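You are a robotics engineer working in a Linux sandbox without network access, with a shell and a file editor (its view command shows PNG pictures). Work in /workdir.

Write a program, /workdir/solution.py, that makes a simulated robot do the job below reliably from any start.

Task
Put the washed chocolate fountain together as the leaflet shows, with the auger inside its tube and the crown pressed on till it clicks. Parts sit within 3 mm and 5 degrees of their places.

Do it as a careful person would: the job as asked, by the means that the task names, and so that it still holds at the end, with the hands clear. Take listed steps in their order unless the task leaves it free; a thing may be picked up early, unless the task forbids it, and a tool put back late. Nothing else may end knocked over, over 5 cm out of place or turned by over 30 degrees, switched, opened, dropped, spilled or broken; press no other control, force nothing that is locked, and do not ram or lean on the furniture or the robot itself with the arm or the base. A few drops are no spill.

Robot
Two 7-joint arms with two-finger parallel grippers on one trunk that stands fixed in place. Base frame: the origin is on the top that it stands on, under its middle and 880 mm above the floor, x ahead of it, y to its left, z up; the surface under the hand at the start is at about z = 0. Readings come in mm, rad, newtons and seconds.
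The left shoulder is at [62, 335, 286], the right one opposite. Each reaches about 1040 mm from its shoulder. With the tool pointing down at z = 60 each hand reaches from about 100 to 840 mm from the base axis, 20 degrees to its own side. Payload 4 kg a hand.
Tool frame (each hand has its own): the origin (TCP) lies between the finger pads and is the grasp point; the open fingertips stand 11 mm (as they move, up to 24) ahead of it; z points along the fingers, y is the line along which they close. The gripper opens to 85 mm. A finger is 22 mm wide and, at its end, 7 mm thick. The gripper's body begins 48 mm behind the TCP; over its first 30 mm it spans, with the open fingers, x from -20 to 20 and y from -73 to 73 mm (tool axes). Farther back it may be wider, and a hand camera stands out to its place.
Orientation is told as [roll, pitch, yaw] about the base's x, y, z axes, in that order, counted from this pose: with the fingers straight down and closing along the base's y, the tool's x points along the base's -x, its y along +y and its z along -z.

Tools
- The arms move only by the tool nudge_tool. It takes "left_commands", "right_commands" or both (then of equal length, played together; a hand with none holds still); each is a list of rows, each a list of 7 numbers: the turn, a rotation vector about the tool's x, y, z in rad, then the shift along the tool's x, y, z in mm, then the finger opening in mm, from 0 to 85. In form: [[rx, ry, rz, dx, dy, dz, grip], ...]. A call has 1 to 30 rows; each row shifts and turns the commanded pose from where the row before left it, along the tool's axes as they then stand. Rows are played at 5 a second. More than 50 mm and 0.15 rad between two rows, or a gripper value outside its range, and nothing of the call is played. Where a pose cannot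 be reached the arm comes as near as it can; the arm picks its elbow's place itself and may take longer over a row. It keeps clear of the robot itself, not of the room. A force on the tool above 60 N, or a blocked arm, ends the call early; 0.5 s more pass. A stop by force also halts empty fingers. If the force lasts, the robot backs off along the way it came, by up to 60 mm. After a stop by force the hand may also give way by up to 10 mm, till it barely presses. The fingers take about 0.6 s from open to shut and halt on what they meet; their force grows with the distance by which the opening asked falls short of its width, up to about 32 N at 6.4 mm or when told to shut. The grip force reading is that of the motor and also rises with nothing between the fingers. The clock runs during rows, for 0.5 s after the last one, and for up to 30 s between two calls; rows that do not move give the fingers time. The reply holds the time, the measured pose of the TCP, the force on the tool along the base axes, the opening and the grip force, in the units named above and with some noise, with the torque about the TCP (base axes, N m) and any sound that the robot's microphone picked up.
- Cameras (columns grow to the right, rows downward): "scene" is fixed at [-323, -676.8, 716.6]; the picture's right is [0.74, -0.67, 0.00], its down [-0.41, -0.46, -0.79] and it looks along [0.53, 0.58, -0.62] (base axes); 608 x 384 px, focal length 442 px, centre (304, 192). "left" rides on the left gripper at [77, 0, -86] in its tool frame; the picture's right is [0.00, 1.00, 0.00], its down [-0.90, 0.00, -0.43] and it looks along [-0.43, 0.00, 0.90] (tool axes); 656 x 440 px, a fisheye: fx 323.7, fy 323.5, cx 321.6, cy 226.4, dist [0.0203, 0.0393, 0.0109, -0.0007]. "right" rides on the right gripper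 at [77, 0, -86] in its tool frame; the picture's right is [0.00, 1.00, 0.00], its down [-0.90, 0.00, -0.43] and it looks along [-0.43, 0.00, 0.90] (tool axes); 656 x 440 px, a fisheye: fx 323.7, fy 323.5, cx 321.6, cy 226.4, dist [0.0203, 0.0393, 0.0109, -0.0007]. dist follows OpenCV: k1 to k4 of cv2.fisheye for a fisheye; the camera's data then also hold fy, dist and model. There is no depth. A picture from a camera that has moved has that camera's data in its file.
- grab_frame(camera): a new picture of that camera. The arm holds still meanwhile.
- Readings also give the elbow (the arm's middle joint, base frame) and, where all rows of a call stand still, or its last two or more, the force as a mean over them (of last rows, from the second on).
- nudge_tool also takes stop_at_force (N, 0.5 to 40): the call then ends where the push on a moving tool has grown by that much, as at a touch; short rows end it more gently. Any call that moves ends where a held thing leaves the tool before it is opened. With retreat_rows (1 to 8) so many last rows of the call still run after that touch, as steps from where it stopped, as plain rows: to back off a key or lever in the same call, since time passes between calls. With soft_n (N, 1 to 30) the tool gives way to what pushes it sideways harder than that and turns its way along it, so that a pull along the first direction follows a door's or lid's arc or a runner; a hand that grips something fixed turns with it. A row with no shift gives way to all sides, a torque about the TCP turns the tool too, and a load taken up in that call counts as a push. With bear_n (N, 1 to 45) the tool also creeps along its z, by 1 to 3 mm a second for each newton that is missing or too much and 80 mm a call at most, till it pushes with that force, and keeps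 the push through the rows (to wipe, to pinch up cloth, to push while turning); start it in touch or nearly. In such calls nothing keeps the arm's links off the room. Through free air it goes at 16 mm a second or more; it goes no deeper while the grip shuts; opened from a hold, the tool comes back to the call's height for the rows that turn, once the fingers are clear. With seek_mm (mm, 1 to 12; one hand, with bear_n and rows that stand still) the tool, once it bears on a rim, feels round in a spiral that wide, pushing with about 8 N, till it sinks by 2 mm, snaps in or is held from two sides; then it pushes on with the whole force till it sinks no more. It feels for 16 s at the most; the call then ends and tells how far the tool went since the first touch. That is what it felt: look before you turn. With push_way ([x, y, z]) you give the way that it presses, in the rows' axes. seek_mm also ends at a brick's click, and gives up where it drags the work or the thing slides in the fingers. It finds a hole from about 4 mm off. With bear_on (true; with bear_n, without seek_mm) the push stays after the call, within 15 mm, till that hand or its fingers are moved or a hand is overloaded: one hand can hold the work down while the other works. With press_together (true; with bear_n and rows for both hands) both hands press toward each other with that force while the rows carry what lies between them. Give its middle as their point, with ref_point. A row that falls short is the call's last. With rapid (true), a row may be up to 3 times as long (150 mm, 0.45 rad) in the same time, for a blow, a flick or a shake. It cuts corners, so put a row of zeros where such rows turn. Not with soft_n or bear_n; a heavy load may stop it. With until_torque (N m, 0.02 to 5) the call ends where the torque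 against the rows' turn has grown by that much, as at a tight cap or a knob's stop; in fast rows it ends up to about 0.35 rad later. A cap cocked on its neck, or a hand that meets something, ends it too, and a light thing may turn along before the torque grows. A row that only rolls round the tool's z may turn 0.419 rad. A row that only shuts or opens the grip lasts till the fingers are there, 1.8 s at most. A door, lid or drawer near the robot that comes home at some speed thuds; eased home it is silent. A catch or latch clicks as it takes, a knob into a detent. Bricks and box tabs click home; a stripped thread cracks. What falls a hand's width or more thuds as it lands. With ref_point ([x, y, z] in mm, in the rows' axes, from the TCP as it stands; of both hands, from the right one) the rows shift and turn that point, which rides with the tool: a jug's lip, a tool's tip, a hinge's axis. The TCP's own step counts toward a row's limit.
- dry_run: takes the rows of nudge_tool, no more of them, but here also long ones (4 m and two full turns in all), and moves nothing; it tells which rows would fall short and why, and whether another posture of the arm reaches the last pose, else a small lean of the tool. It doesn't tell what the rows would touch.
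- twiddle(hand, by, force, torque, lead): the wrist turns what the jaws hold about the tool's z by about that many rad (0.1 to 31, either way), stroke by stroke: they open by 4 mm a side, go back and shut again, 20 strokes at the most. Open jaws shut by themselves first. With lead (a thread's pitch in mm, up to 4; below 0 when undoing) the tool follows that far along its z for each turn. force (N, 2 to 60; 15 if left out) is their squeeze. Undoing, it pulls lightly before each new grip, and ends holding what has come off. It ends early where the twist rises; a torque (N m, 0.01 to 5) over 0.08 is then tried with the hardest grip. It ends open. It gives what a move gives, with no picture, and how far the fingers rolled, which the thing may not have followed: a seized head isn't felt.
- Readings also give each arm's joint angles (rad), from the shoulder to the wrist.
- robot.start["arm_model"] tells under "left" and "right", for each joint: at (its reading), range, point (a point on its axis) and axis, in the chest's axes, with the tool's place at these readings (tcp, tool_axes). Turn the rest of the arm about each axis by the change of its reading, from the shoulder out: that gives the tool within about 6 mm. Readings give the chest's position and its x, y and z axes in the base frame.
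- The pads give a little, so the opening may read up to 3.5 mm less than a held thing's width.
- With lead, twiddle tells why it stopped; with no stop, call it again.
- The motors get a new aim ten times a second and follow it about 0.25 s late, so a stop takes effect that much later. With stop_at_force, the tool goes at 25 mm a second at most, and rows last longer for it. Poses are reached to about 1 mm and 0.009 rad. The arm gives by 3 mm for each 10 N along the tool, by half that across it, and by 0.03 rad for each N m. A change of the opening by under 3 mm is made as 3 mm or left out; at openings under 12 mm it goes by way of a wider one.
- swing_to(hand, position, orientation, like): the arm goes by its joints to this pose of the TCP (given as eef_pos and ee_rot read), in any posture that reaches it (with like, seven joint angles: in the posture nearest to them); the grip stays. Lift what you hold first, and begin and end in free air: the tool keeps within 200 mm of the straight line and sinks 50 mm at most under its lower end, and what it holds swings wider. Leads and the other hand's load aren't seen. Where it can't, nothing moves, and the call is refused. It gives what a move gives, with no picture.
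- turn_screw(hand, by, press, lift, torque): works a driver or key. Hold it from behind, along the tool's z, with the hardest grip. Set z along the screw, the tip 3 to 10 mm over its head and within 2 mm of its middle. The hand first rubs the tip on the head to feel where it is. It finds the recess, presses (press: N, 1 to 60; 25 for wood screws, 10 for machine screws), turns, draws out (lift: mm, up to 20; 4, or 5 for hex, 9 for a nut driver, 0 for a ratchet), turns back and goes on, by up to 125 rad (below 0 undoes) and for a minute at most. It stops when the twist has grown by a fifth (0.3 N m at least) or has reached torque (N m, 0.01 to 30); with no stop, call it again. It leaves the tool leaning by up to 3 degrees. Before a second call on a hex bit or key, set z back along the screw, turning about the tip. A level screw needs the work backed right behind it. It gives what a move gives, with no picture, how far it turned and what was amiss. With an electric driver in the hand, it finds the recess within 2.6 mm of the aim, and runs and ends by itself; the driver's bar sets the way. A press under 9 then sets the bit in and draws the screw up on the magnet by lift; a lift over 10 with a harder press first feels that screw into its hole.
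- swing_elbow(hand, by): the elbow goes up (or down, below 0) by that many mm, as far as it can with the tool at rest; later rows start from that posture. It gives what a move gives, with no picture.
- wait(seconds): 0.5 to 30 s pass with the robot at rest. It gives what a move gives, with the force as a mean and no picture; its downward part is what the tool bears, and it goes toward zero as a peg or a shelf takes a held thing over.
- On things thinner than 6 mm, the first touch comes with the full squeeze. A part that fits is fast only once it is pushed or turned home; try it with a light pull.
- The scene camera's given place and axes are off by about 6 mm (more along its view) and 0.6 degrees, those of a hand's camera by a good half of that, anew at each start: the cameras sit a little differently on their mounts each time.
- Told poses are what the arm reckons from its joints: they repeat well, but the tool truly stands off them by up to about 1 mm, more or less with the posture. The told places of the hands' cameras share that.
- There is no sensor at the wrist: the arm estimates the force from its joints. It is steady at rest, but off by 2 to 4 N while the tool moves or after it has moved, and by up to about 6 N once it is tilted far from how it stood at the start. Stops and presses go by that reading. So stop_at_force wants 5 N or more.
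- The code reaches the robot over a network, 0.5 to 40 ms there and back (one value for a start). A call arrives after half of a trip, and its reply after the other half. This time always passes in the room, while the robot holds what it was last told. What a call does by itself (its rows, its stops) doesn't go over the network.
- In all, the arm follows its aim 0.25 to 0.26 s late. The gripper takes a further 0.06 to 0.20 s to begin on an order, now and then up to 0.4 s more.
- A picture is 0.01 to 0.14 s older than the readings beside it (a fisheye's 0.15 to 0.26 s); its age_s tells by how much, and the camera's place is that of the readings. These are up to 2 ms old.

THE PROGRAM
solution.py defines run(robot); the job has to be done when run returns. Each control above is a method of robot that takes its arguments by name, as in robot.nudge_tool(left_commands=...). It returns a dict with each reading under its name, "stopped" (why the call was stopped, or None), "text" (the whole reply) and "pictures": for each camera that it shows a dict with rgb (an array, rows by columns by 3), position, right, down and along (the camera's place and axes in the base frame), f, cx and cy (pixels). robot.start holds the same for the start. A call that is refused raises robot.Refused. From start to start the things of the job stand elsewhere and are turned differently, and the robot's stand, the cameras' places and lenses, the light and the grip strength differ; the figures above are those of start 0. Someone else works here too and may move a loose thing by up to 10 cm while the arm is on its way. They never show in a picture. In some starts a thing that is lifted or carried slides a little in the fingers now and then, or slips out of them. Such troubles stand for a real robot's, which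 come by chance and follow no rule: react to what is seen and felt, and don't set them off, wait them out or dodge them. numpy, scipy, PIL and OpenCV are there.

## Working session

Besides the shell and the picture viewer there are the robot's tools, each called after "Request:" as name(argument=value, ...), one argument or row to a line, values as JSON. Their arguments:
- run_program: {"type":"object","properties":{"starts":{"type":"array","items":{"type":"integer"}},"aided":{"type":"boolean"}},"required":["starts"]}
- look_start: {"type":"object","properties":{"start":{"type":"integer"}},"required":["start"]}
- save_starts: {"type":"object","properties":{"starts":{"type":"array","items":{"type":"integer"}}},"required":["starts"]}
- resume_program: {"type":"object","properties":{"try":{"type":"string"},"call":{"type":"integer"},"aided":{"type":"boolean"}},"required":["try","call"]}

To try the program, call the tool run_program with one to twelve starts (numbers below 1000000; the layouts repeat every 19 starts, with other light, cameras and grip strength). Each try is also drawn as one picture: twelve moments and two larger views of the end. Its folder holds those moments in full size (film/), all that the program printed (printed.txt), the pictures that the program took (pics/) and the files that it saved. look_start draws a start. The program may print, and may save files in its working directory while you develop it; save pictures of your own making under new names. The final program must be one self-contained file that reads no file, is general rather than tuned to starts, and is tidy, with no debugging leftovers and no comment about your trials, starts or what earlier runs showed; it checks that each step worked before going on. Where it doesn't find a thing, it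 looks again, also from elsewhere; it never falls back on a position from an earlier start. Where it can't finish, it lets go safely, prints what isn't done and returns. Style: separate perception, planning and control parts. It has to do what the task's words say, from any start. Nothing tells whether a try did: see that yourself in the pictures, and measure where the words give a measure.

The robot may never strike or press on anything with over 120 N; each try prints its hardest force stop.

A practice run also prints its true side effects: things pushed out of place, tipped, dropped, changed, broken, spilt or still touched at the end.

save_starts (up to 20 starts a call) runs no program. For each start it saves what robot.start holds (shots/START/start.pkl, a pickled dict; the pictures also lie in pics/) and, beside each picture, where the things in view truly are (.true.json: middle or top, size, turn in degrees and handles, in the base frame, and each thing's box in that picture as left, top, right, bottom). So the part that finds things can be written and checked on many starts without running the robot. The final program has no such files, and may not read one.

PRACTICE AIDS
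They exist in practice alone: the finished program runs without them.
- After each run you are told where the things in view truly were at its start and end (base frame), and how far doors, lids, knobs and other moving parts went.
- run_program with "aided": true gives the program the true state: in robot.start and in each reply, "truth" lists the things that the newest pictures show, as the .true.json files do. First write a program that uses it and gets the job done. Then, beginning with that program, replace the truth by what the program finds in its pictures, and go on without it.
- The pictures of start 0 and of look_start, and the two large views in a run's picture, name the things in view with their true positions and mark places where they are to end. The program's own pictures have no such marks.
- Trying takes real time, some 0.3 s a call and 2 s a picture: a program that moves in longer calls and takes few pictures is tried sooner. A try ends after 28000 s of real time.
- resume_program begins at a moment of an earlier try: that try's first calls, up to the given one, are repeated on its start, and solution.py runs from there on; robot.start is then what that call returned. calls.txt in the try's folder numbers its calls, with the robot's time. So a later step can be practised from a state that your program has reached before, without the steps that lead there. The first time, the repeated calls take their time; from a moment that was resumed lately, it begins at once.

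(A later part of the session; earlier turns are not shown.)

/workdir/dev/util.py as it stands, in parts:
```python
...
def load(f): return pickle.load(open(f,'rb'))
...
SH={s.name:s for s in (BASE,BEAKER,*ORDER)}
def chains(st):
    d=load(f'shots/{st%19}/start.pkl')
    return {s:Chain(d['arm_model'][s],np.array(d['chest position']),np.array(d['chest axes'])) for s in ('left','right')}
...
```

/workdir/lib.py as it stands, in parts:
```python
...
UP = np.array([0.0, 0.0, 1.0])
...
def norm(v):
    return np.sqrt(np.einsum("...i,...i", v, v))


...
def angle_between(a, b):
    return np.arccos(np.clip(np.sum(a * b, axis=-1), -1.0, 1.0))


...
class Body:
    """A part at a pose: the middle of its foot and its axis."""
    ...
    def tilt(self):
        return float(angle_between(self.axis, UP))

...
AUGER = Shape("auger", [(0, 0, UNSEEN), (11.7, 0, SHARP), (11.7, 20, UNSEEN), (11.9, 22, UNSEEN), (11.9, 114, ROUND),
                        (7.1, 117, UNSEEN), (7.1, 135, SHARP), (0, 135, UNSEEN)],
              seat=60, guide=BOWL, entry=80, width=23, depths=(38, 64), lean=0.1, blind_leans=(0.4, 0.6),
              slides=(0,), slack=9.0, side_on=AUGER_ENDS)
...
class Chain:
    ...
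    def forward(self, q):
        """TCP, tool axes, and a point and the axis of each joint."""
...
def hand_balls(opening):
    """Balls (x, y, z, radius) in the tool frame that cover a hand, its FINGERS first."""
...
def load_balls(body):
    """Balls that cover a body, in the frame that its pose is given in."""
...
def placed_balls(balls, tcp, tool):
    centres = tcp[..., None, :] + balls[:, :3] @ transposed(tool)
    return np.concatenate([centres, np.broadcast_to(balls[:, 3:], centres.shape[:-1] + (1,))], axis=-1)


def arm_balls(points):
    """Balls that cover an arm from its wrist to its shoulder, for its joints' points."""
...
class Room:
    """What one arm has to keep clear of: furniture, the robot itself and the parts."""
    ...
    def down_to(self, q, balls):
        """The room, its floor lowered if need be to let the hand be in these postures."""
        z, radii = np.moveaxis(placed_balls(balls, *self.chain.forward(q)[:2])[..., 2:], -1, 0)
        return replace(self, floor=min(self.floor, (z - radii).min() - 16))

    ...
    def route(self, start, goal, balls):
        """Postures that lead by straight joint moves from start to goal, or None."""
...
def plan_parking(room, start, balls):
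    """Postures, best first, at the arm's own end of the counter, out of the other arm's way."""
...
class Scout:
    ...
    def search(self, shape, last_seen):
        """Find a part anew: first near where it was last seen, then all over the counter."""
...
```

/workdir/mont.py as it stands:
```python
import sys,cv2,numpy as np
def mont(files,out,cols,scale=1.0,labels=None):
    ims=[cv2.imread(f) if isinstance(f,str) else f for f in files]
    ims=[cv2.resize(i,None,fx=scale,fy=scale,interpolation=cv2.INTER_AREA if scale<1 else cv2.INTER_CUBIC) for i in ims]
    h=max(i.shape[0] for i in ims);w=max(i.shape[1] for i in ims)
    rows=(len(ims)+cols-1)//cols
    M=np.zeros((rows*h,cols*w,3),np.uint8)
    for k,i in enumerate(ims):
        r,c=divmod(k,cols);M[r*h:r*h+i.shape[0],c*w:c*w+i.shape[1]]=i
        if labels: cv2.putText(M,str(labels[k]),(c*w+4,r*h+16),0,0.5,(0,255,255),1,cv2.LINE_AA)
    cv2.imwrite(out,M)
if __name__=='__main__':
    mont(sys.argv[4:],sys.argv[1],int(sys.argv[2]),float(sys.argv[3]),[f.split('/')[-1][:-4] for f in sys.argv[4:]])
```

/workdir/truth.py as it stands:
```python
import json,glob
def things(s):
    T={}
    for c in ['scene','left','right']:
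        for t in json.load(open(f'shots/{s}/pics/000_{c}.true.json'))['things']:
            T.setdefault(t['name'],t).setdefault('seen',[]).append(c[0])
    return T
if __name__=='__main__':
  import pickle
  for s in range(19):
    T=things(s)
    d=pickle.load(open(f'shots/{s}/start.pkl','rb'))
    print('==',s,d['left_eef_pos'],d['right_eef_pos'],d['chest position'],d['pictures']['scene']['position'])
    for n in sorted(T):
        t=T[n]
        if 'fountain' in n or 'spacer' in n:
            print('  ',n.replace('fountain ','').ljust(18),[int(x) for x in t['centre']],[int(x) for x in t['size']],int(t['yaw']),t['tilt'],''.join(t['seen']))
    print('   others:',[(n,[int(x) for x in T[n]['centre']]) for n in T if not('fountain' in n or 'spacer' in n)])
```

```bash
cd /workdir && sed -n 40,76p runs/029_start71/log.txt | cut -c1-230; sed -n 111,150p runs/029_start71/log.txt | cut -c1-200; grep PICK runs/029_start*/log.txt | cut -c1-150
```

```text
95   shot 11 right wall 140
95 seen <bow 0.70 [287.9,-215.9,15.1] t0.2 err[-2.1,1.1,-0.9]> [-1.3,1.6,-1.1]
95 still 0.74 of 0.70
97   shot 12 right wall 143
97 seen <bow 0.68 [288.1,-215.8,16.0] t0.0 err[-1.9,1.2,-0.0]> [0.2,0.1,0.8]
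97 still 0.64 of 0.68
101 feel [5.7,-16.6,-42.8] -> [5.3,-16.5,-42.7] F [-1.6,0.1,0.6] False
101 at grip [-0.2,0.4,-0.2]
102 gripped 41.20 [-0.6,-1.1,1.4] [-0.3,-0.1,-0.4]
104   shot 13 right wall 150
104 load <bow 0.57 [287.4,-216.3,124.3] t0.4 err[-1.6,1.7,0.3]> change [-0.1,1.1,-0.2] [0.2,-0.2,0.1]
104 CARRY aside [-110.2,207.7,-47.9] 0.00 [1.5]
104 CARRY aside [-110.6,-207.9,-46.2] 0.00 [0.9]
110   swing right 0.98 rad 3.3s
110   travel right #0 1.02 rad 5.8s tcp [131.7,-137.9,140.5] q [1.7,0.2,-0.0,2.4,0.4,0.8,-2.6] qerr 0.02
110   shot 14 right wall 159
110 load <bow 0.58 [138.3,-141.9,124.6] t0.3 err[-1.7,0.1,0.6]> change [0.6,-0.7,0.4] [-0.2,-0.1,-0.1]
110 marker <mot 0.72 [345.0,-22.8,39.4] t0.2 err[-1.0,0.2,-0.6]> [-0.9,-0.1,-0.4]
110 guide <mot 0.72 [345.0,-22.8,39.5] t0.3 err[-1.0,0.2,-0.5]> [0.1,0.1,-0.3]
114   shot 15 right wall 165
114 load <bow 0.65 [344.1,-22.6,110.8] t0.4 err[-1.9,0.4,-0.2]> change [-0.0,0.3,-0.2] [0.1,-0.1,0.0]
117 ease [0.4,0.0,-0.3] [-0.1,0.1,0.0] False
119 feel [-0.0,-0.0,-8.6] -> [-0.3,-0.4,-8.6] F [1.0,0.4,-1.6] False
120 feel [-0.0,-0.0,-11.0] -> [0.3,0.1,-10.4] F [-0.2,-0.8,-2.3] False
122 feel [-0.0,-0.0,-12.6] -> [0.3,0.0,-8.3] F [0.5,-0.3,-1.9] True
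122 LOWERED bowl step [0.0,0.0,0.0] foot [0.6,-0.3,0.3] lowest 0.00
125   shot 16 right wall 176
125 ON SITE <bow 0.68 [345.7,-22.7,70.6] t0.3 err[-1.3,0.3,-0.4]> [0.5,-0.1,-0.6] True
134   travel right #0 1.46 rad 8.8s tcp [214.7,-609.9,290.4] q [0.8,-0.3,1.6,1.9,0.3,1.3,-1.4] qerr 0.34
145   travel left #0 2.06 rad 10.3s tcp [261.6,-333.3,219.2] q [1.4,0.6,0.5,1.7,1.5,-0.6,-1.4] qerr 0.11
145 PICK auger left cost 3.62 lean 0.85 depth 38 toward [-0.0,-1.0,-0.0]   
146   shot 17 left wall 191
146 seen <aug 0.51 [262.1,-444.4,75.5] t0.0 err[1.1,-0.4,-0.5]> [1.8,-0.8,-0.1]
146 still 0.51 of 0.51
148   shot 18 left wall 194
148 seen <aug 0.54 [262.2,-444.0,75.5] t0.0 err[1.2,-0.0,-0.5]> [0.1,0.4,-0.0]
148 still 0.49 of 0.54
185   shot 22 left wall 237
185 load <aug 0.46 [232.4,577.7,246.8] t49.5 err[-0.6,-3.3,-1.2] T49> change [-1.4,-1.8,0.0] [0.0,0.5,0.0]
190   travel right #0 1.21 rad 5.0s tcp [214.5,-609.7,289.8] q [0.8,-0.5,1.4,1.9,0.5,1.4,-1.2] qerr 0.03
198   travel left #0 1.30 rad 7.8s tcp [283.0,-266.8,295.5] q [1.6,0.5,0.1,1.6,1.0,0.8,-1.6] qerr 0.07
198   shot 23 left wall 249
198 load <aug 0.62 [290.6,-270.6,240.1] t0.4 err[-0.4,1.4,-3.9]> change [0.4,1.3,-0.0] [0.1,-0.2,0.1]
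204 ease [-0.1,-0.0,-0.7] [-0.2,-0.1,-0.0] False
207 feel [-0.0,-0.0,-20.0] -> [0.3,-0.1,-14.6] F [-0.5,0.6,2.3] True
207 SET DOWN <aug 0.00 [290.4,-270.3,67.5] t0.0 err[-0.6,1.7,-0.5] T1>
221   travel left #0 1.18 rad 12.2s tcp [215.0,609.3,290.2] q [0.8,-0.5,1.4,1.9,0.5,1.4,-1.7] qerr 0.07
229   swing right 0.86 rad 3.0s
231   travel right #0 1.34 rad 8.3s tcp [262.2,-163.2,209.9] q [1.6,0.6,0.5,1.9,0.3,1.4,-2.5] qerr 0.14
231 PICK auger right cost 3.02 lean 0.85 depth 38 toward [0.3,-1.0,0.0]   
232   shot 24 right wall 272
232 seen <aug 0.55 [289.1,-271.1,67.5] t0.0 err[-1.9,1.9,-0.5]> [-1.2,-0.8,-0.0]
232 still 0.56 of 0.55
233   shot 25 right wall 275
233 seen <aug 0.58 [289.4,-271.0,67.5] t0.0 err[-1.6,2.0,-0.5]> [0.2,0.1,-0.0]
233 still 0.54 of 0.58
238 feel [11.5,-40.9,-38.2] -> [11.1,-41.2,-38.1] F [-0.7,-0.5,0.4] False
238 at grip [0.2,0.4,0.0]
239 gripped 22.80 [-0.6,-0.5,0.8] [0.1,0.4,-0.1]
241   shot 26 right wall 281
241 load <aug 0.50 [289.1,-271.3,240.2] t0.6 err[-1.9,1.7,0.2] T1> change [0.1,-0.1,0.3] [-0.1,0.4,-0.1]
241 CARRY aside [-119.4,0.6,-134.7] 0.00 [0.7]
241 CARRY aside [-103.7,90.5,-116.0] 0.42 [1.1]
244   swing right 0.66 rad 2.9s
244   travel right #0 0.67 rad 2.9s tcp [181.4,73.5,294.2] q [1.7,0.6,0.0,1.4,0.6,1.7,-2.3] qerr 0.01
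244   shot 27 right wall 285
244 load <aug 0.52 [189.8,67.6,239.7] t0.1 err[-1.2,0.6,-1.3]> change [0.2,-0.2,1.3] [0.1,0.1,0.1]
244 marker <bow 0.62 [345.6,-22.6,71.1] t0.0 err[-1.4,0.4,0.1]> [0.5,0.0,-0.1]
244 guide <bow 0.62 [345.6,-22.6,71.1] t0.0 err[-1.4,0.4,0.1]> [0.0,0.0,-0.1]
248   shot 28 right wall 290
248 load <aug 0.62 [344.6,-21.3,160.4] t0.5 err[-1.4,0.7,-1.6]> change [-1.4,-0.5,-0.4] [0.3,-0.1,0.3]
252 ease [-0.2,0.4,-0.9] [0.1,-0.3,-0.0] False
253 feel [-0.0,-0.0,-8.1] -> [-0.4,-0.2,-7.9] F [-1.0,0.5,2.0] False
254 feel [-0.0,-0.0,-6.2] -> [0.4,-0.2,-6.1] F [-1.0,0.3,1.3] False
256 feel [-0.0,-0.0,-12.1] -> [-0.4,-0.4,-10.3] F [0.0,0.2,3.3] False
256 LOWERED auger step [0.0,0.0,0.0] foot [-0.3,0.2,-2.2] lowest 0.00
268   travel right #0 1.49 rad 9.7s tcp [215.6,-610.1,290.0] q [0.8,-0.3,1.6,1.9,0.3,1.3,-1.4] qerr 0.36
runs/029_start71/log.txt:94 PICK bowl right cost 2.05 lean 0.40 depth 25 toward [0.3,-1.0,0.0]   
runs/029_start71/log.txt:145 PICK auger left cost 3.62 lean 0.85 depth 38 toward [-0.0,-1.0,-0.0]   
runs/029_start71/log.txt:231 PICK auger right cost 3.02 lean 0.85 depth 38 toward [0.3,-1.0,0.0]   
runs/029_start71/log.txt:281 PICK tube left cost 2.30 lean 0.60 depth 36 toward [0.6,-0.8,0.0]   
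runs/029_start71/log.txt:339 PICK spacer collar right cost 2.20 lean 0.85 depth 11 toward [-0.4,0.9,-0.2]   
runs/029_start71/log.txt:398 PICK large tier left cost 3.36 lean 0.60 depth 9.50 toward [0.3,1.0,-0.0]   
runs/029_start71/log.txt:437 PICK middle tier left cost 2.08 lean 0.60 depth 9.50 toward [0.6,0.8,-0.0]   
runs/029_start71/log.txt:472 PICK small tier left cost 1.82 lean 0.85 depth 9.50 toward [-0.4,0.9,-0.1]   
runs/029_start71/log.txt:505 PICK crown left cost 1.09 lean 0.40 depth 16 toward [0.3,1.0,0.0]   
runs/029_start73/log.txt:84 PICK bowl right cost 1.73 lean 0.20 depth 25 toward [0.4,-0.9,-0.0]   
runs/029_start73/log.txt:117 PICK bowl left cost 2.51 lean 0.40 depth 25 toward [1.0,-0.0,-0.0]   
runs/029_start73/log.txt:191 PICK auger right cost 1.68 lean 0.20 depth 38 toward [0.3,1.0,0.0]   
runs/029_start73/log.txt:238 PICK tube right cost 2.45 lean 1.05 depth 36 toward [0.3,-0.0,-1.0]   
runs/029_start73/log.txt:286 PICK tube right cost 4.78 lean 1.05 depth 85 toward [0.3,0.0,-1.0]   
runs/029_start73/log.txt:329 PICK tube right cost 1.51 lean 0.40 depth 36 toward [0.3,-1.0,0.0]   
runs/029_start73/log.txt:380 PICK spacer collar left cost 2.95 lean 0.85 depth 11 toward [0.6,-0.8,-0.0]   
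runs/029_start73/log.txt:494 PICK large tier left cost 3.11 lean 0.60 depth 9.50 toward [0.1,1.0,-0.0]   
runs/029_start73/log.txt:534 PICK middle tier left cost 2.03 lean 0.60 depth 9.50 toward [0.3,1.0,-0.0]   
runs/029_start73/log.txt:569 PICK small tier left cost 0.80 lean 0.60 depth 9.50 toward [-0.4,0.9,-0.0]   
runs/029_start73/log.txt:604 PICK crown left cost 1.27 lean 0.20 depth 16 toward [-0.4,0.9,0.0]   
runs/029_start84/log.txt:118 PICK bowl right cost 2.01 lean 0.40 depth 25 toward [0.8,-0.7,0.0]   
runs/029_start84/log.txt:170 PICK auger left cost 1.36 lean 0.20 depth 38 toward [0.6,-0.8,0.0]   
runs/029_start84/log.txt:245 PICK tube left cost 6.85 lean 1.30 depth 36 toward [0.2,0.1,-1.0] foot  lay
runs/029_start84/log.txt:309 PICK tube right cost 1.85 lean 1.05 depth 36 toward [-0.0,-0.0,-1.0]   
runs/029_start84/log.txt:354 PICK tube right cost 1.42 lean 0.40 depth 36 toward [1.0,-0.3,0.0]   
runs/029_start84/log.txt:406 PICK spacer collar left cost 2.78 lean 0.85 depth 11 toward [0.2,-1.0,0.0]   
runs/029_start84/log.txt:464 PICK large tier left cost 3.60 lean 0.60 depth 9.50 toward [0.9,-0.5,0.1]   
runs/029_start84/log.txt:522 PICK middle tier right cost 1.84 lean 0.60 depth 9.50 toward [1.0,0.3,0.0]   
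runs/029_start84/log.txt:570 PICK small tier left cost 1.45 lean 0.60 depth 9.50 toward [-0.3,1.0,-0.0]   
runs/029_start84/log.txt:614 PICK crown right cost 0.66 lean 0.20 depth 16 toward [0.8,-0.6,-0.0]   
runs/029_start87/log.txt:101 PICK bowl right cost 1.51 lean 0.20 depth 25 toward [0.3,-1.0,-0.0]   
runs/029_start87/log.txt:140 PICK auger right cost 2.07 lean 0.20 depth 38 toward [0.4,0.9,-0.0]   
runs/029_start87/log.txt:188 PICK tube right cost 6.73 lean 1.30 depth 20 toward [0.3,0.1,-1.0]   
runs/029_start87/log.txt:225 PICK tube right cost 1.55 lean 0.40 depth 36 toward [0.7,-0.7,0.0]   
runs/029_start87/log.txt:279 PICK spacer collar left cost 2.48 lean 0.85 depth 11 toward [-0.7,0.7,-0.2]   
runs/029_start87/log.txt:318 PICK large tier left cost 2.96 lean 0.60 depth 9.50 toward [0.2,1.0,-0.0]   
runs/029_start87/log.txt:372 PICK middle tier right cost 1.64 lean 0.60 depth 9.50 toward [1.0,0.1,-0.0]   
runs/029_start87/log.txt:417 PICK small tier left cost 0.97 lean 0.60 depth 9.50 toward [-0.1,1.0,-0.0]   
runs/029_start87/log.txt:453 PICK crown left cost 1.07 lean 0.20 depth 16 toward [-0.2,1.0,-0.0]   
```

```bash
cd /workdir && cat dev/tplan.py; cat dev/util.py; sed -n 1,130p src/40_kin.py
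```

```text
from util import *
import sys
def setup(st):
    d=load(f'shots/{st}/start.pkl'); T=TR.things(st)
    C={s:Chain(d['arm_model'][s],np.array(d['chest position']),np.array(d['chest axes'])) for s in ('left','right')}
    B={NAMES[n]:tbody(t) for n,t in T.items() if n in NAMES}
    off={4:(-50,50),6:(-50,50),7:(-50,50),13:(-50,50),5:(-50,-50),8:(0,100)}.get(st,(0,0))
    B[BEAKER]=Body(BEAKER,np.array([450.+off[0],-560+off[1],0]))
    return d,C,B,T
if __name__=='__main__':
  for st in map(int,sys.argv[1:]):
    d,C,B,T=setup(st)
    if len(B)<10: print(st,'missing',[s.name for s in ORDER if s not in B])
    q={s:plan_parking(Room(C[s],[],[],155),np.array(d[s+'_joint angles']),hand_balls(85))[0] for s in C}
    def outline(s):
        tcp,tool,p,_=C[s].forward(q[s]); b=placed_balls(hand_balls(85),tcp,tool); return np.vstack([b[b[:,3]>15],arm_balls(p)])
    stack=[B[BASE]]; line=f'{st}:'; t0=time.time()
    for sh in ORDER:
        site=Site(B[BASE].foot+sh.seat*UP,sh.entry,list(stack))
        if sh in B:
          W={side:plan_pick(Room(C[side],list(B.values()),outline('left' if side=='right' else 'right'),155 if sh in (BOWL,AUGER) else 90),q[side],B[sh],[site]) for side in C}
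          side=min(W,key=lambda s:W[s][0][0]+0.6*((s=='left')!=(B[sh].middle[1]>0)) if W[s] else 99); w=W[side]
          if w:
            g=w[0][2]; held=g.body.in_tool(*g.pose())
            line+=f' {sh.name[:3]} {side[0].upper()}{w[0][0]:.1f} l{g.lean}'+(f' d{lowest_reach(held,site)-sh.seat:.0f}' if lowest_reach(held,site)>sh.seat else '')+'|'
          else: line+=f' {sh.name[:3]} NONE|'
        B[sh]=Body(sh,site.foot); stack.append(B[sh])
    print(line,f'{time.time()-t0:.0f}s',flush=True)
import sys; sys.path.insert(0,'/workdir'); sys.path.insert(0,'/workdir/dev')
import pickle,glob,json
from lib import *
import lib
from mont import mont
import truth as TR
np.set_printoptions(precision=2,suppress=True,linewidth=200)
NAMES={'fountain motor base':BASE,'fountain bowl':BOWL,'fountain auger':AUGER,'fountain tube':TUBE,'spacer collar':COLLAR,'large fountain tier':LARGE,'middle fountain tier':MIDDLE,'small fountain tier':SMALL,'fountain crown':CROWN}
def load(f): return pickle.load(open(f,'rb'))
def tbody(t):
    sh=NAMES[t['name']]; c=np.array(t['centre'],float)
    ax=UP.copy()
    if t['tilt']>60:
        a=np.radians(t['yaw']-90); tl=np.radians(t['tilt']); ax=heading(a)*np.sin(tl)+UP*np.cos(tl)
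    b=Body(sh,c-ax*sh.height/2,ax)
    if t['tilt']==0: b.foot[2]=t['foot_top_z'][0]
    return b
def overlay(shot,bodies,centre=None,half=None,size=400,others=(),raw=False):
    img=np.ascontiguousarray(shot.picture['rgb'][...,::-1])
    if centre is None: u0=np.zeros(2); k=size/img.shape[1]; out=cv2.resize(img,None,fx=k,fy=k,interpolation=cv2.INTER_CUBIC); off=(k-1)/2
    else:
        c=shot.project(np.array(centre,float)); h=half*324/norm(centre-shot.eye); k=size/(2*h); u0=c-h; off=0
        out=cv2.warpAffine(img,np.array([[k,0,-u0[0]*k],[0,k,-u0[1]*k]]),(size,size),flags=cv2.INTER_CUBIC)
    if not raw:
      for b in bodies:
        s=Sighting(b,shot,[o for o in list(bodies)+list(others) if o is not b])
        if len(s.points)==0: continue
        w,_,miss,wt=s.match(b,np.zeros(3),0.8)
        for p,q in zip((shot.project(w)-u0)*k+off,wt):
            cv2.circle(out,(int(p[0]*8),int(p[1]*8)),8,(0,255,0) if q>0.35 else (255,0,255),-1,cv2.LINE_AA,3)
    return out
SH={s.name:s for s in (BASE,BEAKER,*ORDER)}
def chains(st):
    d=load(f'shots/{st%19}/start.pkl')
    return {s:Chain(d['arm_model'][s],np.array(d['chest position']),np.array(d['chest axes'])) for s in ('left','right')}
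def rec(run,n):
    fs=sorted(glob.glob(f'runs/{run}/shot*.pkl')); p=load(fs[n-1] if n>0 else fs[n])
    m=Mount(); m.error=p['mount']; s=Shot(p['picture'],m,p['tcp'],p['tool'],p['opening']); s.rec=p; s.side=p['side']; s.q=p['q']
    s.scene=[Body(SH[a],b,c) for a,b,c in p['scene'] if a in SH]; s.load=p['load'] and Body(SH[p['load'][0]],*p['load'][1:])
    s.body=lambda sh: next(b for b in s.scene if b.shape is sh)
    s.true=lambda sh: next((t for t in (p['truth'] or ()) if NAMES.get(t['name']) is sh),None)
    return s

# ======================================================================================
# Planning: arms, clearances and ways
# ======================================================================================

class Chain:
    """The kinematics of one arm, for batches of postures."""

    def __init__(self, model, chest, chest_axes):
        self.at = np.array(model["at"])
        self.limits = np.array(model["range"])
        self.points = chest + np.array(model["point"]) @ chest_axes
        self.axes = unit(np.array(model["axis"]) @ chest_axes)
        self.tcp = chest + np.array(model["tcp"]) @ chest_axes
        self.tool = Rotation.from_matrix((np.array(model["tool_axes"]) @ chest_axes).T).as_matrix()
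        self.cross = transposed(np.cross(self.axes[:, None], np.eye(3)))
        tcp, self.upright_tool, points, axes = self.forward(np.zeros(7))
        self.signs = np.sign(axes[:, 1] + axes[:, 2])
        self.shoulder = points[1]
        self.upper, self.fore, self.hand = np.diff([*points[[1, 3, 5], 2], tcp[2]])

    def forward(self, q):
        """TCP, tool axes, and a point and the axis of each joint."""
        rotation = np.broadcast_to(np.eye(3), q.shape[:-1] + (3, 3))
        shift = np.zeros(q.shape[:-1] + (3,))
        points, axes = [], []
        for i in range(7):
            points.append(rotation @ self.points[i] + shift)
            axes.append(rotation @ self.axes[i])
            a, k = (q[..., i] - self.at[i])[..., None, None], self.cross[i]
            rotation = rotation @ (np.eye(3) + np.sin(a) * k + (1 - np.cos(a)) * (k @ k))
            shift = points[-1] - rotation @ self.points[i]
        return rotation @ self.tcp + shift, rotation @ self.tool, np.stack(points, -2), np.stack(axes, -2)

    def follow(self, q, tcp, tool, rounds=2):
        """Go toward a pose by least joint motion, as the arm does.  Gives the posture and the miss."""
        for _ in range(rounds):
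            now, now_tool, points, axes = self.forward(q)
            twist = np.cross(transposed(now_tool), transposed(tool)).sum(axis=-2) / 2
            miss = np.concatenate([(tcp - now) / 1000, twist], axis=-1)
            columns = np.concatenate([np.cross(axes, now[..., None, :] - points) / 1000, axes], axis=-1)
            pull = np.linalg.solve(transposed(columns) @ columns + 2e-5 * np.eye(6), miss[..., None])
            q = q + np.clip((columns @ pull)[..., 0], -0.4, 0.4)
        return q, 1000 * norm(miss[..., :3]) + 300 * norm(miss[..., 3:])

    def postures(self, tcp, tool):
        """Postures for each pose, over elbow swivels and both wrist bends: (pose index, q)."""
        grid = itertools.product(range(len(tcp)), np.radians([0, -22, 22, -45, 45]), (1, -1))
        grid = np.array(list(grid)).reshape(-1, 3)
        index, swivel, bend = grid[:, 0].astype(int), grid[:, 1:2], grid[:, 2]
        reach = tcp[index] - self.hand * tool[index, :, 2] - self.shoulder
        length = norm(reach)[:, None]
        usable = (length[:, 0] > 245) & (length[:, 0] < self.upper + self.fore - 15)
        index, swivel, bend, reach, length = (a[usable] for a in (index, swivel, bend, reach, length))
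        if not len(index):
            return index, np.zeros((0, 7))
        way = reach / length
        across = unit(np.cross(UP, way))
        along = (self.upper ** 2 - self.fore ** 2 + length ** 2) / (2 * length)
        out = np.cross(way, across) * np.cos(swivel) + across * np.sin(swivel)
        upper = unit(way * along + out * np.sqrt(self.upper ** 2 - along ** 2))
        fore = unit(reach - self.upper * upper)
        hinge = unit(np.cross(upper, fore))
        upper_frame, fore_frame = (np.stack([np.cross(hinge, z), hinge, z], axis=-1) for z in (upper, fore))
        ahead, behind = (self._zyz(upper_frame, np.full(len(index), s)) for s in (1, -1))
        wound = [np.abs(a[:, [0, 2]]).max(axis=1, keepdims=True) for a in (ahead, behind)]
        wrist = self._zyz(transposed(fore_frame) @ tool[index] @ self.upright_tool.T, bend)
        q = np.column_stack([np.where(wound[0] <= wound[1], ahead, behind), angle_between(upper, fore), wrist])
        q, miss = self.follow(q * self.signs, tcp[index], tool[index], 4)
        good = (miss < 1) & (self.strain(q) < np.inf)
        return index[good], q[good]

    @staticmethod
    def _zyz(m, sign):
        return np.column_stack([np.arctan2(sign * m[:, 1, 2], sign * m[:, 0, 2]),
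                                sign * np.arccos(np.clip(m[:, 2, 2], -1, 1)),
                                np.arctan2(sign * m[:, 2, 1], -sign * m[:, 2, 0])])

    def strain(self, q):
        """How awkward a posture is: near a joint's end or a straight wrist.  Infinite if too near."""
        room = np.minimum(q - self.limits[:, 0], self.limits[:, 1] - q)
        room = room - [0.35, 0.3, 0.35, 0.04, 0.35, 0.15, 0.35]
        cost = np.sum(np.maximum(1 - room / [0.6, 0.4, 0.6, 0.2, 0.6, 0.3, 0.6], 0) ** 2, axis=-1)
        cost = cost + 1.5 * np.maximum(1 - np.abs(q[..., 5]) / 0.5, 0) ** 2
        return np.where((room > 0).all(axis=-1), cost, np.inf)


FINGERS = 12


def hand_balls(opening):
    """Balls (x, y, z, radius) in the tool frame that cover a hand, its FINGERS first."""
    half, tip = opening / 2, float(fingertip(opening))
    pads = [(x, half + 4, tip - back, 4.5) for x in (-6.5, 6.5) for back in (4.5, 14)]
    links = [(0, half + 9, tip - 30, 11), (0, half + 14, tip - 50, 16), (0, half / 2 + 36, -58, 16),
             (0, 14, -70, 22), (12, 8, -57, 9), (-43, 8, -91, 14), (50, 24, -162, 28)]
    middle = [(0, 0, -108, 42), (-38, 0, -108, 22), (80, 0, -96, 21), (52, 0, -112, 14), (0, 0, -155, 46),
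              (0, 0, -205, 46), (0, 0, -255, 46)]
    paired = [(x, s * y, z, r) for x, y, z, r in pads + links for s in (1, -1)]
    return np.array(paired + middle)


def load_balls(body):
    """Balls that cover a body, in the frame that its pose is given in."""
    radius, height = body.shape.radius, body.shape.height
    if body.shape.long:
        centres = [body.at(h) for h in np.linspace(radius, height - radius, 7)]
        return np.column_stack([centres, np.full(7, radius)])
    ring = heading(np.arange(12) * np.pi / 6) * (radius - height / 2) @ basis(body.axis).T + body.middle
    return np.column_stack([np.vstack([ring, body.middle]), np.full(13, height / 2)])


def placed_balls(balls, tcp, tool):
    centres = tcp[..., None, :] + balls[:, :3] @ transposed(tool)
    return np.concatenate([centres, np.broadcast_to(balls[:, 3:], centres.shape[:-1] + (1,))], axis=-1)


def arm_balls(points):
    """Balls that cover an arm from its wrist to its shoulder, for its joints' points."""
    shoulder, elbow, wrist = (points[..., i, None, :] for i in (1, 3, 5))
    centres = np.concatenate([wrist + (elbow - wrist) * np.linspace(0, 1, 5)[:, None],
                              elbow + (shoulder - elbow) * np.linspace(0.2, 0.8, 4)[:, None]], axis=-2)
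    radii = np.array([52, 46, 46, 50, 62, 55, 55, 55, 55.0])[:, None]
    return np.concatenate([centres, np.broadcast_to(radii, centres.shape[:-1] + (1,))], axis=-1)


def rod_distance(points, a, b):
    a, way = np.asarray(a, float), np.asarray(b, float) - a
    share = np.clip(np.sum((points - a) * way, axis=-1) / np.sum(way * way, axis=-1), 0, 1)
    return norm(points - a - share[..., None] * way)
```

```bash
cd /workdir && for f in runs/*/log.txt; do grep -A12 'TROUBLE the .* slipped' $f | grep -E 'slipped|SEARCH|candidates' | cut -c1-150 | sed "s|^|$(basename $(dirname $f)) |"; done | head -120; grep -l slipped runs/*/printed.txt | wc -l; ls runs | wc -l
```

```text
016_start12 197 TROUBLE the auger slipped out of the right hand
016_start12 199 SEARCH auger <aug 0.52 [214.1,-254.7,246.5] t12.8 err[-41.9,-111.7,235.5] T90>
016_start12 205 candidates <aug 0.32 [256.9,-144.6,11.9] t90.0 err[0.9,-1.6,0.9] T90> <aug 0.27 [303.3,-404.8,31.5] t73.1 err[47.3,-261.8,20.5] T90> <aug 0.18 [36
017_start16 435 TROUBLE the small tier slipped out of the left hand
017_start16 437 SEARCH small tier <sma 0.52 [302.6,238.9,146.7] t3.3 err[16.6,-24.1,123.7]>
017_start16 449 candidates <sma 0.79 [286.5,263.4,22.9] t0.0 err[0.5,0.4,-0.1]> <sma 0.31 [512.1,167.8,22.9] t0.0 err[226.1,-95.2,-0.1]> <sma 0.11 [502.7,315.8,14
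017_start8 218 TROUBLE the auger slipped out of the left hand
017_start8 220 SEARCH auger <aug 0.52 [249.0,-0.6,247.6] t0.9 err[-107.0,-32.6,236.6] T90>
017_start8 242 candidates <aug 0.49 [354.7,31.2,11.9] t90.0 err[-1.3,-0.8,0.9] T90> <aug 0.12 [369.3,86.8,33.4] t75.9 err[13.3,54.8,22.4] T90>
018_start1 136 TROUBLE the bowl slipped (made)
018_start1 138 SEARCH bowl <bow 0.51 [269.0,208.3,188.4] t0.4 err[1.0,-70.7,134.4]>
018_start1 170 candidates <bow 0.44 [268.6,280.0,51.9] t4.4 err[0.6,1.0,-2.1]> <bow 0.15 [352.7,235.3,83.8] t90.0 err[84.7,-43.7,29.8]> <bow 0.05 [304.4,209.2,10
018_start1 255 TROUBLE the auger slipped (made)
018_start1 257 SEARCH auger <aug 0.48 [256.9,-65.2,267.4] t3.8 err[-122.1,98.8,256.4] T90>
018_start1 266 candidates <aug 0.36 [378.5,-162.7,11.9] t90.0 err[-0.5,1.3,0.9] T90> <aug 0.11 [263.3,89.1,110.0] t73.7 err[-115.7,253.1,99.0] T90> <aug 0.10 [31
018_start11 175 TROUBLE the bowl slipped (made)
018_start11 178 SEARCH bowl <bow 0.47 [327.7,63.3,199.7] t2.9 err[-154.3,75.3,149.7] T155>
018_start11 203 candidates <bow 0.17 [486.0,-13.0,24.2] t0.0 err[4.0,-1.0,-25.8] T155> <bow 0.14 [348.5,41.9,91.8] t90.0 err[-133.5,53.9,41.8] T155> <bow 0.11 [52
018_start16 147 TROUBLE the bowl slipped (made)
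018_start16 149 SEARCH bowl <bow 0.48 [338.8,265.5,188.1] t0.4 err[10.8,29.5,148.1] T20>
018_start16 164 candidates <bow 0.66 [329.5,236.2,38.3] t19.6 err[1.5,0.2,-1.7] T20> <bow 0.15 [303.6,355.9,91.8] t90.0 err[-24.4,119.9,51.8] T20> <bow 0.14 [511.
018_start16 164 SEARCH bowl <bow 0.66 [329.5,236.2,38.3] t19.6 err[1.5,0.2,-1.7] T20>
018_start16 262 TROUBLE the auger slipped (made)
018_start16 264 SEARCH auger <aug 0.46 [298.3,-111.7,308.3] t8.9 err[-84.7,-47.7,297.3] T90>
018_start16 278 candidates <aug 0.38 [381.2,-64.4,11.8] t90.0 err[-1.8,-0.4,0.8] T90> <aug 0.08 [164.1,-51.2,122.7] t62.2 err[-218.9,12.8,111.7] T90> <aug 0.04 [3
018_start8 245 TROUBLE the bowl slipped (made)
018_start8 248 SEARCH bowl <bow 0.56 [323.0,140.7,231.9] t12.0 err[-116.0,-2.3,215.9]>
018_start8 271 candidates <bow 0.56 [439.2,143.2,16.1] t0.0 err[0.2,0.2,0.1]>
019_start1 238 TROUBLE the auger slipped (made)
019_start1 240 SEARCH auger <aug 0.49 [238.5,-277.0,251.5] t13.9 err[55.5,4.0,240.5] T90>
019_start1 248 candidates <aug 0.44 [183.8,-281.4,11.9] t90.0 err[0.8,-0.4,0.9] T90> <aug 0.22 [87.3,-349.9,67.5] t0.0 err[-95.7,-68.9,56.5] T90> <aug 0.06 [258.
019_start11 205 TROUBLE the auger slipped (made)
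019_start11 207 SEARCH auger <aug 0.52 [300.0,-308.5,215.3] t9.8 err[25.0,-64.5,204.3] T90>
019_start11 218 candidates <aug 0.27 [276.4,-243.9,11.9] t90.0 err[1.4,0.1,0.9] T90> <aug 0.09 [387.8,-465.3,75.4] t3.5 err[112.8,-221.3,64.4] T90> <aug 0.08 [359
019_start11 272 TROUBLE the auger slipped out of the right hand
019_start11 274 SEARCH auger <aug 0.60 [200.2,-359.8,175.0] t0.3 err[24.2,91.2,163.0] T90>
019_start11 286 candidates <aug 0.27 [175.9,-450.0,11.9] t90.0 err[-0.1,1.0,-0.1] T90> <aug 0.09 [337.3,-511.9,32.0] t66.1 err[161.3,-60.9,20.0] T90> <aug 0.08 [9
019_start11 480 TROUBLE the tube slipped (made)
019_start11 482 SEARCH tube <tub 0.42 [268.1,8.0,284.1] t0.2 err[986.1,-49.0,1147.1] T90>
019_start16 184 TROUBLE the auger slipped out of the right hand
019_start16 186 SEARCH auger <aug 0.56 [240.2,-160.4,191.3] t11.0 err[5.2,-91.4,180.3] T90>
019_start16 199 candidates <aug 0.33 [235.0,-69.1,11.9] t90.0 err[0.0,-0.1,0.9] T90> <aug 0.16 [88.3,-350.9,75.5] t0.0 err[-146.7,-281.9,64.5] T90> <aug 0.07 [254
019_start8 175 TROUBLE the bowl slipped out of the right hand
019_start8 179 SEARCH bowl <bow 0.00 [346.1,-94.8,95.8] t0.2 err[1.1,1.2,79.8]>
019_start8 189 candidates <bow 0.61 [344.1,-96.5,16.2] t0.0 err[-0.9,-0.5,0.2]>
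019_start8 217 TROUBLE the bowl slipped out of the right hand
019_start8 220 SEARCH bowl <bow 0.59 [230.1,-124.4,124.3] t0.3 err[5.1,-18.4,108.3]>
019_start8 238 candidates <bow 0.65 [223.6,-105.5,16.0] t0.0 err[-1.4,0.5,0.0]>
019_start8 316 TROUBLE the auger slipped (made)
019_start8 318 SEARCH auger <aug 0.54 [276.6,-33.7,188.4] t2.0 err[-86.4,-38.7,177.4] T90>
019_start8 341 candidates <aug 0.54 [361.3,4.3,11.9] t90.0 err[-1.7,-0.7,0.9] T90>
020_start20 391 TROUBLE the small tier slipped out of the left hand
020_start20 394 SEARCH small tier <sma 0.00 [280.4,290.2,122.6] t0.3 err[-5.6,-1.8,99.6]>
020_start20 409 candidates <sma 0.59 [285.5,293.1,22.9] t0.0 err[-0.5,1.1,-0.1]> <sma 0.09 [329.2,129.2,22.9] t0.0 err[43.2,-162.8,-0.1]> <sma 0.08 [267.3,198.5,1
020_start21 309 TROUBLE the large tier slipped out of the left hand
020_start21 312 SEARCH large tier <lar 0.49 [338.9,14.4,123.2] t0.1 err[-0.1,0.4,9.2]>
020_start27 233 TROUBLE the auger slipped out of the left hand
020_start27 235 SEARCH auger <aug 0.52 [254.7,-281.9,178.9] t3.7 err[-1.3,-55.9,163.9] T94>
020_start27 254 candidates <aug 0.44 [257.5,-225.5,14.5] t92.6 err[1.5,0.5,-0.5] T94> <aug 0.20 [97.7,-337.9,75.5] t0.0 err[-158.3,-111.9,60.5] T94> <aug 0.12 [36
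021_start29 716 TROUBLE the small tier slipped out of the left hand
021_start29 718 SEARCH small tier <sma 0.00 [277.1,290.5,122.7] t0.3 err[-29.9,-23.5,99.7]>
021_start29 730 candidates <sma 0.69 [306.5,315.4,22.8] t0.0 err[-0.5,1.4,-0.2]> <sma 0.14 [88.8,145.7,22.9] t0.0 err[-218.2,-168.3,-0.1]> <sma 0.09 [426.2,188.3,
021_start32 277 TROUBLE the spacer collar slipped out of the right hand
021_start32 281 SEARCH spacer collar <spa 0.00 [193.0,462.6,102.3] t14.3 err[-3.0,-0.4,87.3] T16>
021_start32 314 candidates <spa 0.51 [195.1,464.2,10.7] t12.0 err[-0.9,1.2,-4.3] T16> <spa 0.21 [333.5,414.6,9.8] t0.0 err[137.5,-48.4,-5.2] T16> <spa 0.20 [326.6
024_start28 333 TROUBLE the middle tier slipped out of the right hand
024_start28 337 SEARCH middle tier <mid 0.00 [395.3,203.2,95.0] t0.3 err[-1.7,1.2,72.0]>
024_start28 366 candidates <mid 0.55 [395.6,202.3,23.0] t0.0 err[-1.4,0.3,-0.0]> <mid 0.20 [505.1,173.7,22.9] t0.0 err[108.1,-28.3,-0.1]> <mid 0.11 [496.3,323.6,2
024_start34 348 TROUBLE the spacer collar slipped out of the right hand
024_start34 351 SEARCH spacer collar <spa 0.64 [308.4,-470.8,283.7] t30.5 err[337.4,468.2,262.7] T90>
024_start34 364 candidates <spa 0.32 [384.0,-412.0,29.5] t62.8 err[456.0,594.0,899.5]> <spa 0.22 [329.8,-673.3,17.8] t0.0 err[401.8,332.7,887.8]> <spa 0.12 [366.2
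024_start36 237 TROUBLE the tube slipped out of the left hand
024_start36 239 SEARCH tube <tub 0.00 [298.5,-433.9,177.8] t0.5 err[-0.5,-3.9,98.8]>
024_start36 261 candidates <tub 0.49 [299.4,-429.9,79.0] t0.0 err[0.4,0.1,0.0]> <tub 0.10 [298.1,-458.8,16.3] t90.0 err[-0.9,-28.8,-62.7]> <tub 0.08 [344.6,-417.7
024_start36 366 TROUBLE the spacer collar slipped (made)
024_start36 368 SEARCH spacer collar <spa 0.53 [305.1,42.5,228.7] t0.2 err[-5.9,5.5,154.7] T15>
024_start39 300 TROUBLE the large tier slipped (made)
024_start39 302 SEARCH large tier <lar 0.57 [249.4,103.1,233.0] t0.1 err[1.4,-0.9,128.0] T36>
024_start39 326 candidates <lar 0.57 [249.1,104.2,104.8] t35.4 err[1.1,0.2,-0.2] T36> <lar 0.22 [401.6,204.4,51.2] t35.4 err[153.6,100.4,-53.8] T36> <lar 0.16 [23
024_start40 459 TROUBLE the crown slipped (made)
024_start40 462 SEARCH crown <cro 0.59 [309.7,-38.0,229.9] t0.3 err[297.7,210.0,217.9]>
024_start41 460 TROUBLE the small tier slipped (made)
024_start41 462 SEARCH small tier <sma 0.55 [306.6,88.6,233.7] t0.1 err[52.6,88.6,218.7]>
025_start36 270 TROUBLE the spacer collar slipped (made)
025_start36 272 SEARCH spacer collar <spa 0.55 [304.9,41.4,228.0] t0.3 err[-62.1,20.4,148.0] T90>
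025_start42 216 TROUBLE the tube slipped out of the right hand
025_start42 218 SEARCH tube <tub 0.37 [215.3,-112.7,224.3] t38.1 err[-30.7,63.3,207.3] T90>
025_start42 225 candidates <tub 0.63 [243.9,-175.8,16.3] t90.0 err[-2.1,0.2,-0.7] T90> <tub 0.15 [33.7,-299.5,71.0] t0.0 err[-212.3,-123.5,54.0] T90> <tub 0.11 [4
025_start42 309 TROUBLE the tube slipped out of the right hand
025_start42 311 SEARCH tube <tub 0.00 [335.7,-93.7,144.4] t0.2 err[-1.3,8.3,73.4]>
025_start42 319 candidates <tub 0.47 [335.6,-100.9,70.9] t0.1 err[-1.4,1.1,-0.1]> <tub 0.20 [508.5,108.2,16.3] t90.0 err[171.5,210.2,-54.7]> <tub 0.12 [335.1,31.0
025_start43 302 TROUBLE the tube slipped (made)
025_start43 305 SEARCH tube <tub 0.44 [235.9,-160.0,283.6] t0.2 err[53.9,111.0,266.6] T90>
025_start43 326 candidates <tub 0.83 [181.9,-271.3,16.3] t90.0 err[-0.1,-0.3,-0.7] T90> <tub 0.27 [84.9,-347.5,71.0] t0.0 err[-97.1,-76.5,54.0] T90> <tub 0.14 [24
025_start44 152 TROUBLE the auger slipped (made)
025_start44 154 SEARCH auger <aug 0.39 [249.9,30.2,241.2] t0.6 err[-53.1,-30.8,155.2] T82>
025_start44 474 TROUBLE the middle tier slipped (made)
025_start44 476 SEARCH middle tier <mid 0.49 [207.2,128.1,233.3] t0.2 err[75.2,-58.9,218.3] T180>
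025_start44 503 candidates <mid 0.44 [132.5,185.4,22.9] t0.0 err[0.5,-1.6,7.9] T180> <mid 0.16 [124.8,171.2,39.4] t38.0 err[-7.2,-15.8,24.4] T180> <mid 0.12 [273.
025_start44 558 TROUBLE the middle tier slipped out of the right hand
025_start44 562 SEARCH middle tier <mid 0.00 [131.9,186.7,48.8] t4.9 err[-3.1,-14.3,33.8] T180>
025_start44 605 candidates <mid 0.43 [133.5,200.5,22.9] t0.0 err[-1.5,-0.5,7.9] T180> <mid 0.16 [244.5,21.7,129.7] t89.5 err[109.5,-179.3,114.7] T180> <mid 0.16 [
025_start44 658 TROUBLE the middle tier slipped out of the right hand
025_start44 660 SEARCH middle tier <mid 0.34 [203.7,231.0,187.7] t10.8 err[-55.3,48.0,159.7] T131>
025_start44 683 candidates <mid 0.20 [251.7,160.8,61.7] t25.8 err[-7.3,-22.2,33.7] T131> <mid 0.19 [205.7,340.1,48.7] t21.6 err[-53.3,157.1,20.7] T131> <mid 0.14 
33
119
```

```bash
cd /workdir && nproc && cat > dev/troute.py <<'E'
from util import *
import sys
from multiprocessing import Pool
def cases(run):
    st=int(run.split('start')[1]); out=[]
    fs=sorted(glob.glob(f'runs/{run}/shot*.pkl')); ps=[load(f) for f in fs]
    for k,(a,b) in enumerate(zip(ps,ps[1:])):
        if a['load'] and b['load'] and a['side']==b['side'] and a['load'][0]==b['load'][0] and abs(a['load'][1][2]-b['load'][1][2])<20 and np.abs(a['q']-b['q']).max()>0.3:
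            if k and ps[k-1]['load']: continue
            out.append((run,st,k+1,{x:a[x] for x in ('side','q','load','scene','opening')},b['q']))
    return out
def ev(c):
    run,st,k,a,qb=c; C=chains(st); side=a['side']; oth='left' if side=='right' else 'right'
    ld=Body(SH[a['load'][0]],*a['load'][1:]); bodies=[Body(SH[n],f,x) for n,f,x in a['scene'] if n in SH]
    qo=plan_parking(Room(C[oth],[],[],155),np.zeros(7),hand_balls(85))[0]
    tcp,tool,p,_=C[oth].forward(qo); b=placed_balls(hand_balls(85),tcp,tool); ol=np.vstack([b[b[:,3]>10],arm_balls(p)])
    balls=np.vstack([hand_balls(a['opening']),load_balls(ld)])
    floor=155 if ld.shape is AUGER else 90
    room=Room(C[side],bodies,ol,floor).down_to(np.array([a['q'],qb]),balls)
    t=time.time(); way=room.route(a['q'],qb,balls); t=time.time()-t
    if not way: return f'{run} {k} {ld.shape.name} NOWAY'
    qs=np.vstack([np.linspace(u,v,20) for u,v in zip([a['q']]+way,way)])
    tcp,tool=C[side].forward(qs)[:2]; m=tcp+tool@ld.middle; tilt=np.degrees(angle_between(tool@ld.axis,UP))
    L=norm(np.diff(m,axis=0)); near=L[m[1:,0]<130].sum()
    return f'{run} {k:2d} {ld.shape.name[:6]:6s} {side[0]} via{len(way)-1} xmin {m[:,0].min():4.0f} (ends {m[0,0]:.0f},{m[-1,0]:.0f}) xmax {m[:,0].max():.0f} zmax {m[:,2].max():3.0f} (ends {m[0,2]:.0f},{m[-1,2]:.0f}) len {L.sum():4.0f}/{norm(m[0]-m[-1]):.0f} near {near:.0f} tilt {tilt.max():.0f} {t:.1f}s'
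if __name__=='__main__':
    runs=[r.split('/')[1] for p in sys.argv[1:] for r in sorted(glob.glob(f'runs/{p}*'))]
    with Pool(4) as P:
        cs=sum(P.map(cases,runs),[])
        for l in P.imap(ev,cs): print(l,flush=True)
E
export OMP_NUM_THREADS=1; time python3 dev/troute.py 029 027 024 > v/routes.txt; wc -l v/routes.txt; python3 - <<'E'
import re,collections
import numpy as np
R=collections.defaultdict(list)
for l in open('/workdir/v/routes.txt'):
    m=re.search(r'\d+ (\D{5,6}) [lr] via(\d) xmin +(-?\d+).*zmax (\d+).*len +(\d+)/(\d+) near (\d+) tilt (\d+)',l)
    if m: R[m[1]].append(list(map(int,m.groups()[1:])))
    else: print(l)
for k,v in R.items():
    v=np.array(v); print(k,len(v),'vias',v[:,0].mean().round(1),'xmin pct',np.percentile(v[:,1],[0,10,50]).round(),'zmax',np.percentile(v[:,2],[50,90,100]).round(),'len',v[:,3].mean().round(),'direct',v[:,4].mean().round(),'near',v[:,5].mean().round(),'tilt',np.percentile(v[:,6],[50,90]).round())
E
sort -k7 -n v/routes.txt | awk '{for(i=1;i<=NF;i++) if($i=="xmin" && $(i+1)<110) print}' | head -40
```

```text
2
197 v/routes.txt
bowl   21 vias 1.0 xmin pct [ 92. 140. 180.] zmax [159. 278. 322.] len 300.0 direct 181.0 near 3.0 tilt [ 8. 18.]
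auger  22 vias 0.9 xmin pct [177. 181. 250.] zmax [259. 314. 330.] len 422.0 direct 382.0 near 0.0 tilt [ 8. 33.]
tube   40 vias 1.1 xmin pct [ 97. 168. 222.] zmax [283. 287. 352.] len 419.0 direct 272.0 near 7.0 tilt [14. 99.]
spacer 24 vias 1.7 xmin pct [138. 172. 216.] zmax [230. 325. 358.] len 676.0 direct 418.0 near 0.0 tilt [18. 42.]
large  24 vias 0.9 xmin pct [177. 212. 261.] zmax [235. 273. 364.] len 404.0 direct 314.0 near 0.0 tilt [10. 30.]
middle 23 vias 0.2 xmin pct [152. 239. 263.] zmax [234. 242. 259.] len 207.0 direct 196.0 near 0.0 tilt [1. 8.]
small  24 vias 0.5 xmin pct [127. 179. 222.] zmax [234. 235. 236.] len 303.0 direct 283.0 near 1.0 tilt [11. 15.]
crown  19 vias 0.8 xmin pct [ 97. 121. 195.] zmax [231. 231. 234.] len 264.0 direct 210.0 near 6.0 tilt [11. 16.]
027_start66 17 bowl   r via1 xmin   92 (ends 292,92) xmax 292 zmax 151 (ends 125,124) len  424/407 near 65 tilt 9 0.4s
027_start38 105 tube   r via2 xmin   97 (ends 219,304) xmax 304 zmax 275 (ends 125,179) len  639/133 near 133 tilt 99 1.3s
029_start73 72 crown  l via1 xmin   97 (ends 264,229) xmax 264 zmax 230 (ends 119,230) len  373/204 near 75 tilt 17 0.5s
029_start84 32 tube   r via4 xmin  105 (ends 272,320) xmax 452 zmax 292 (ends 124,178) len 1306/141 near 88 tilt 90 1.1s
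real	0m19.117s
user	0m35.407s
sys	0m1.599s
```

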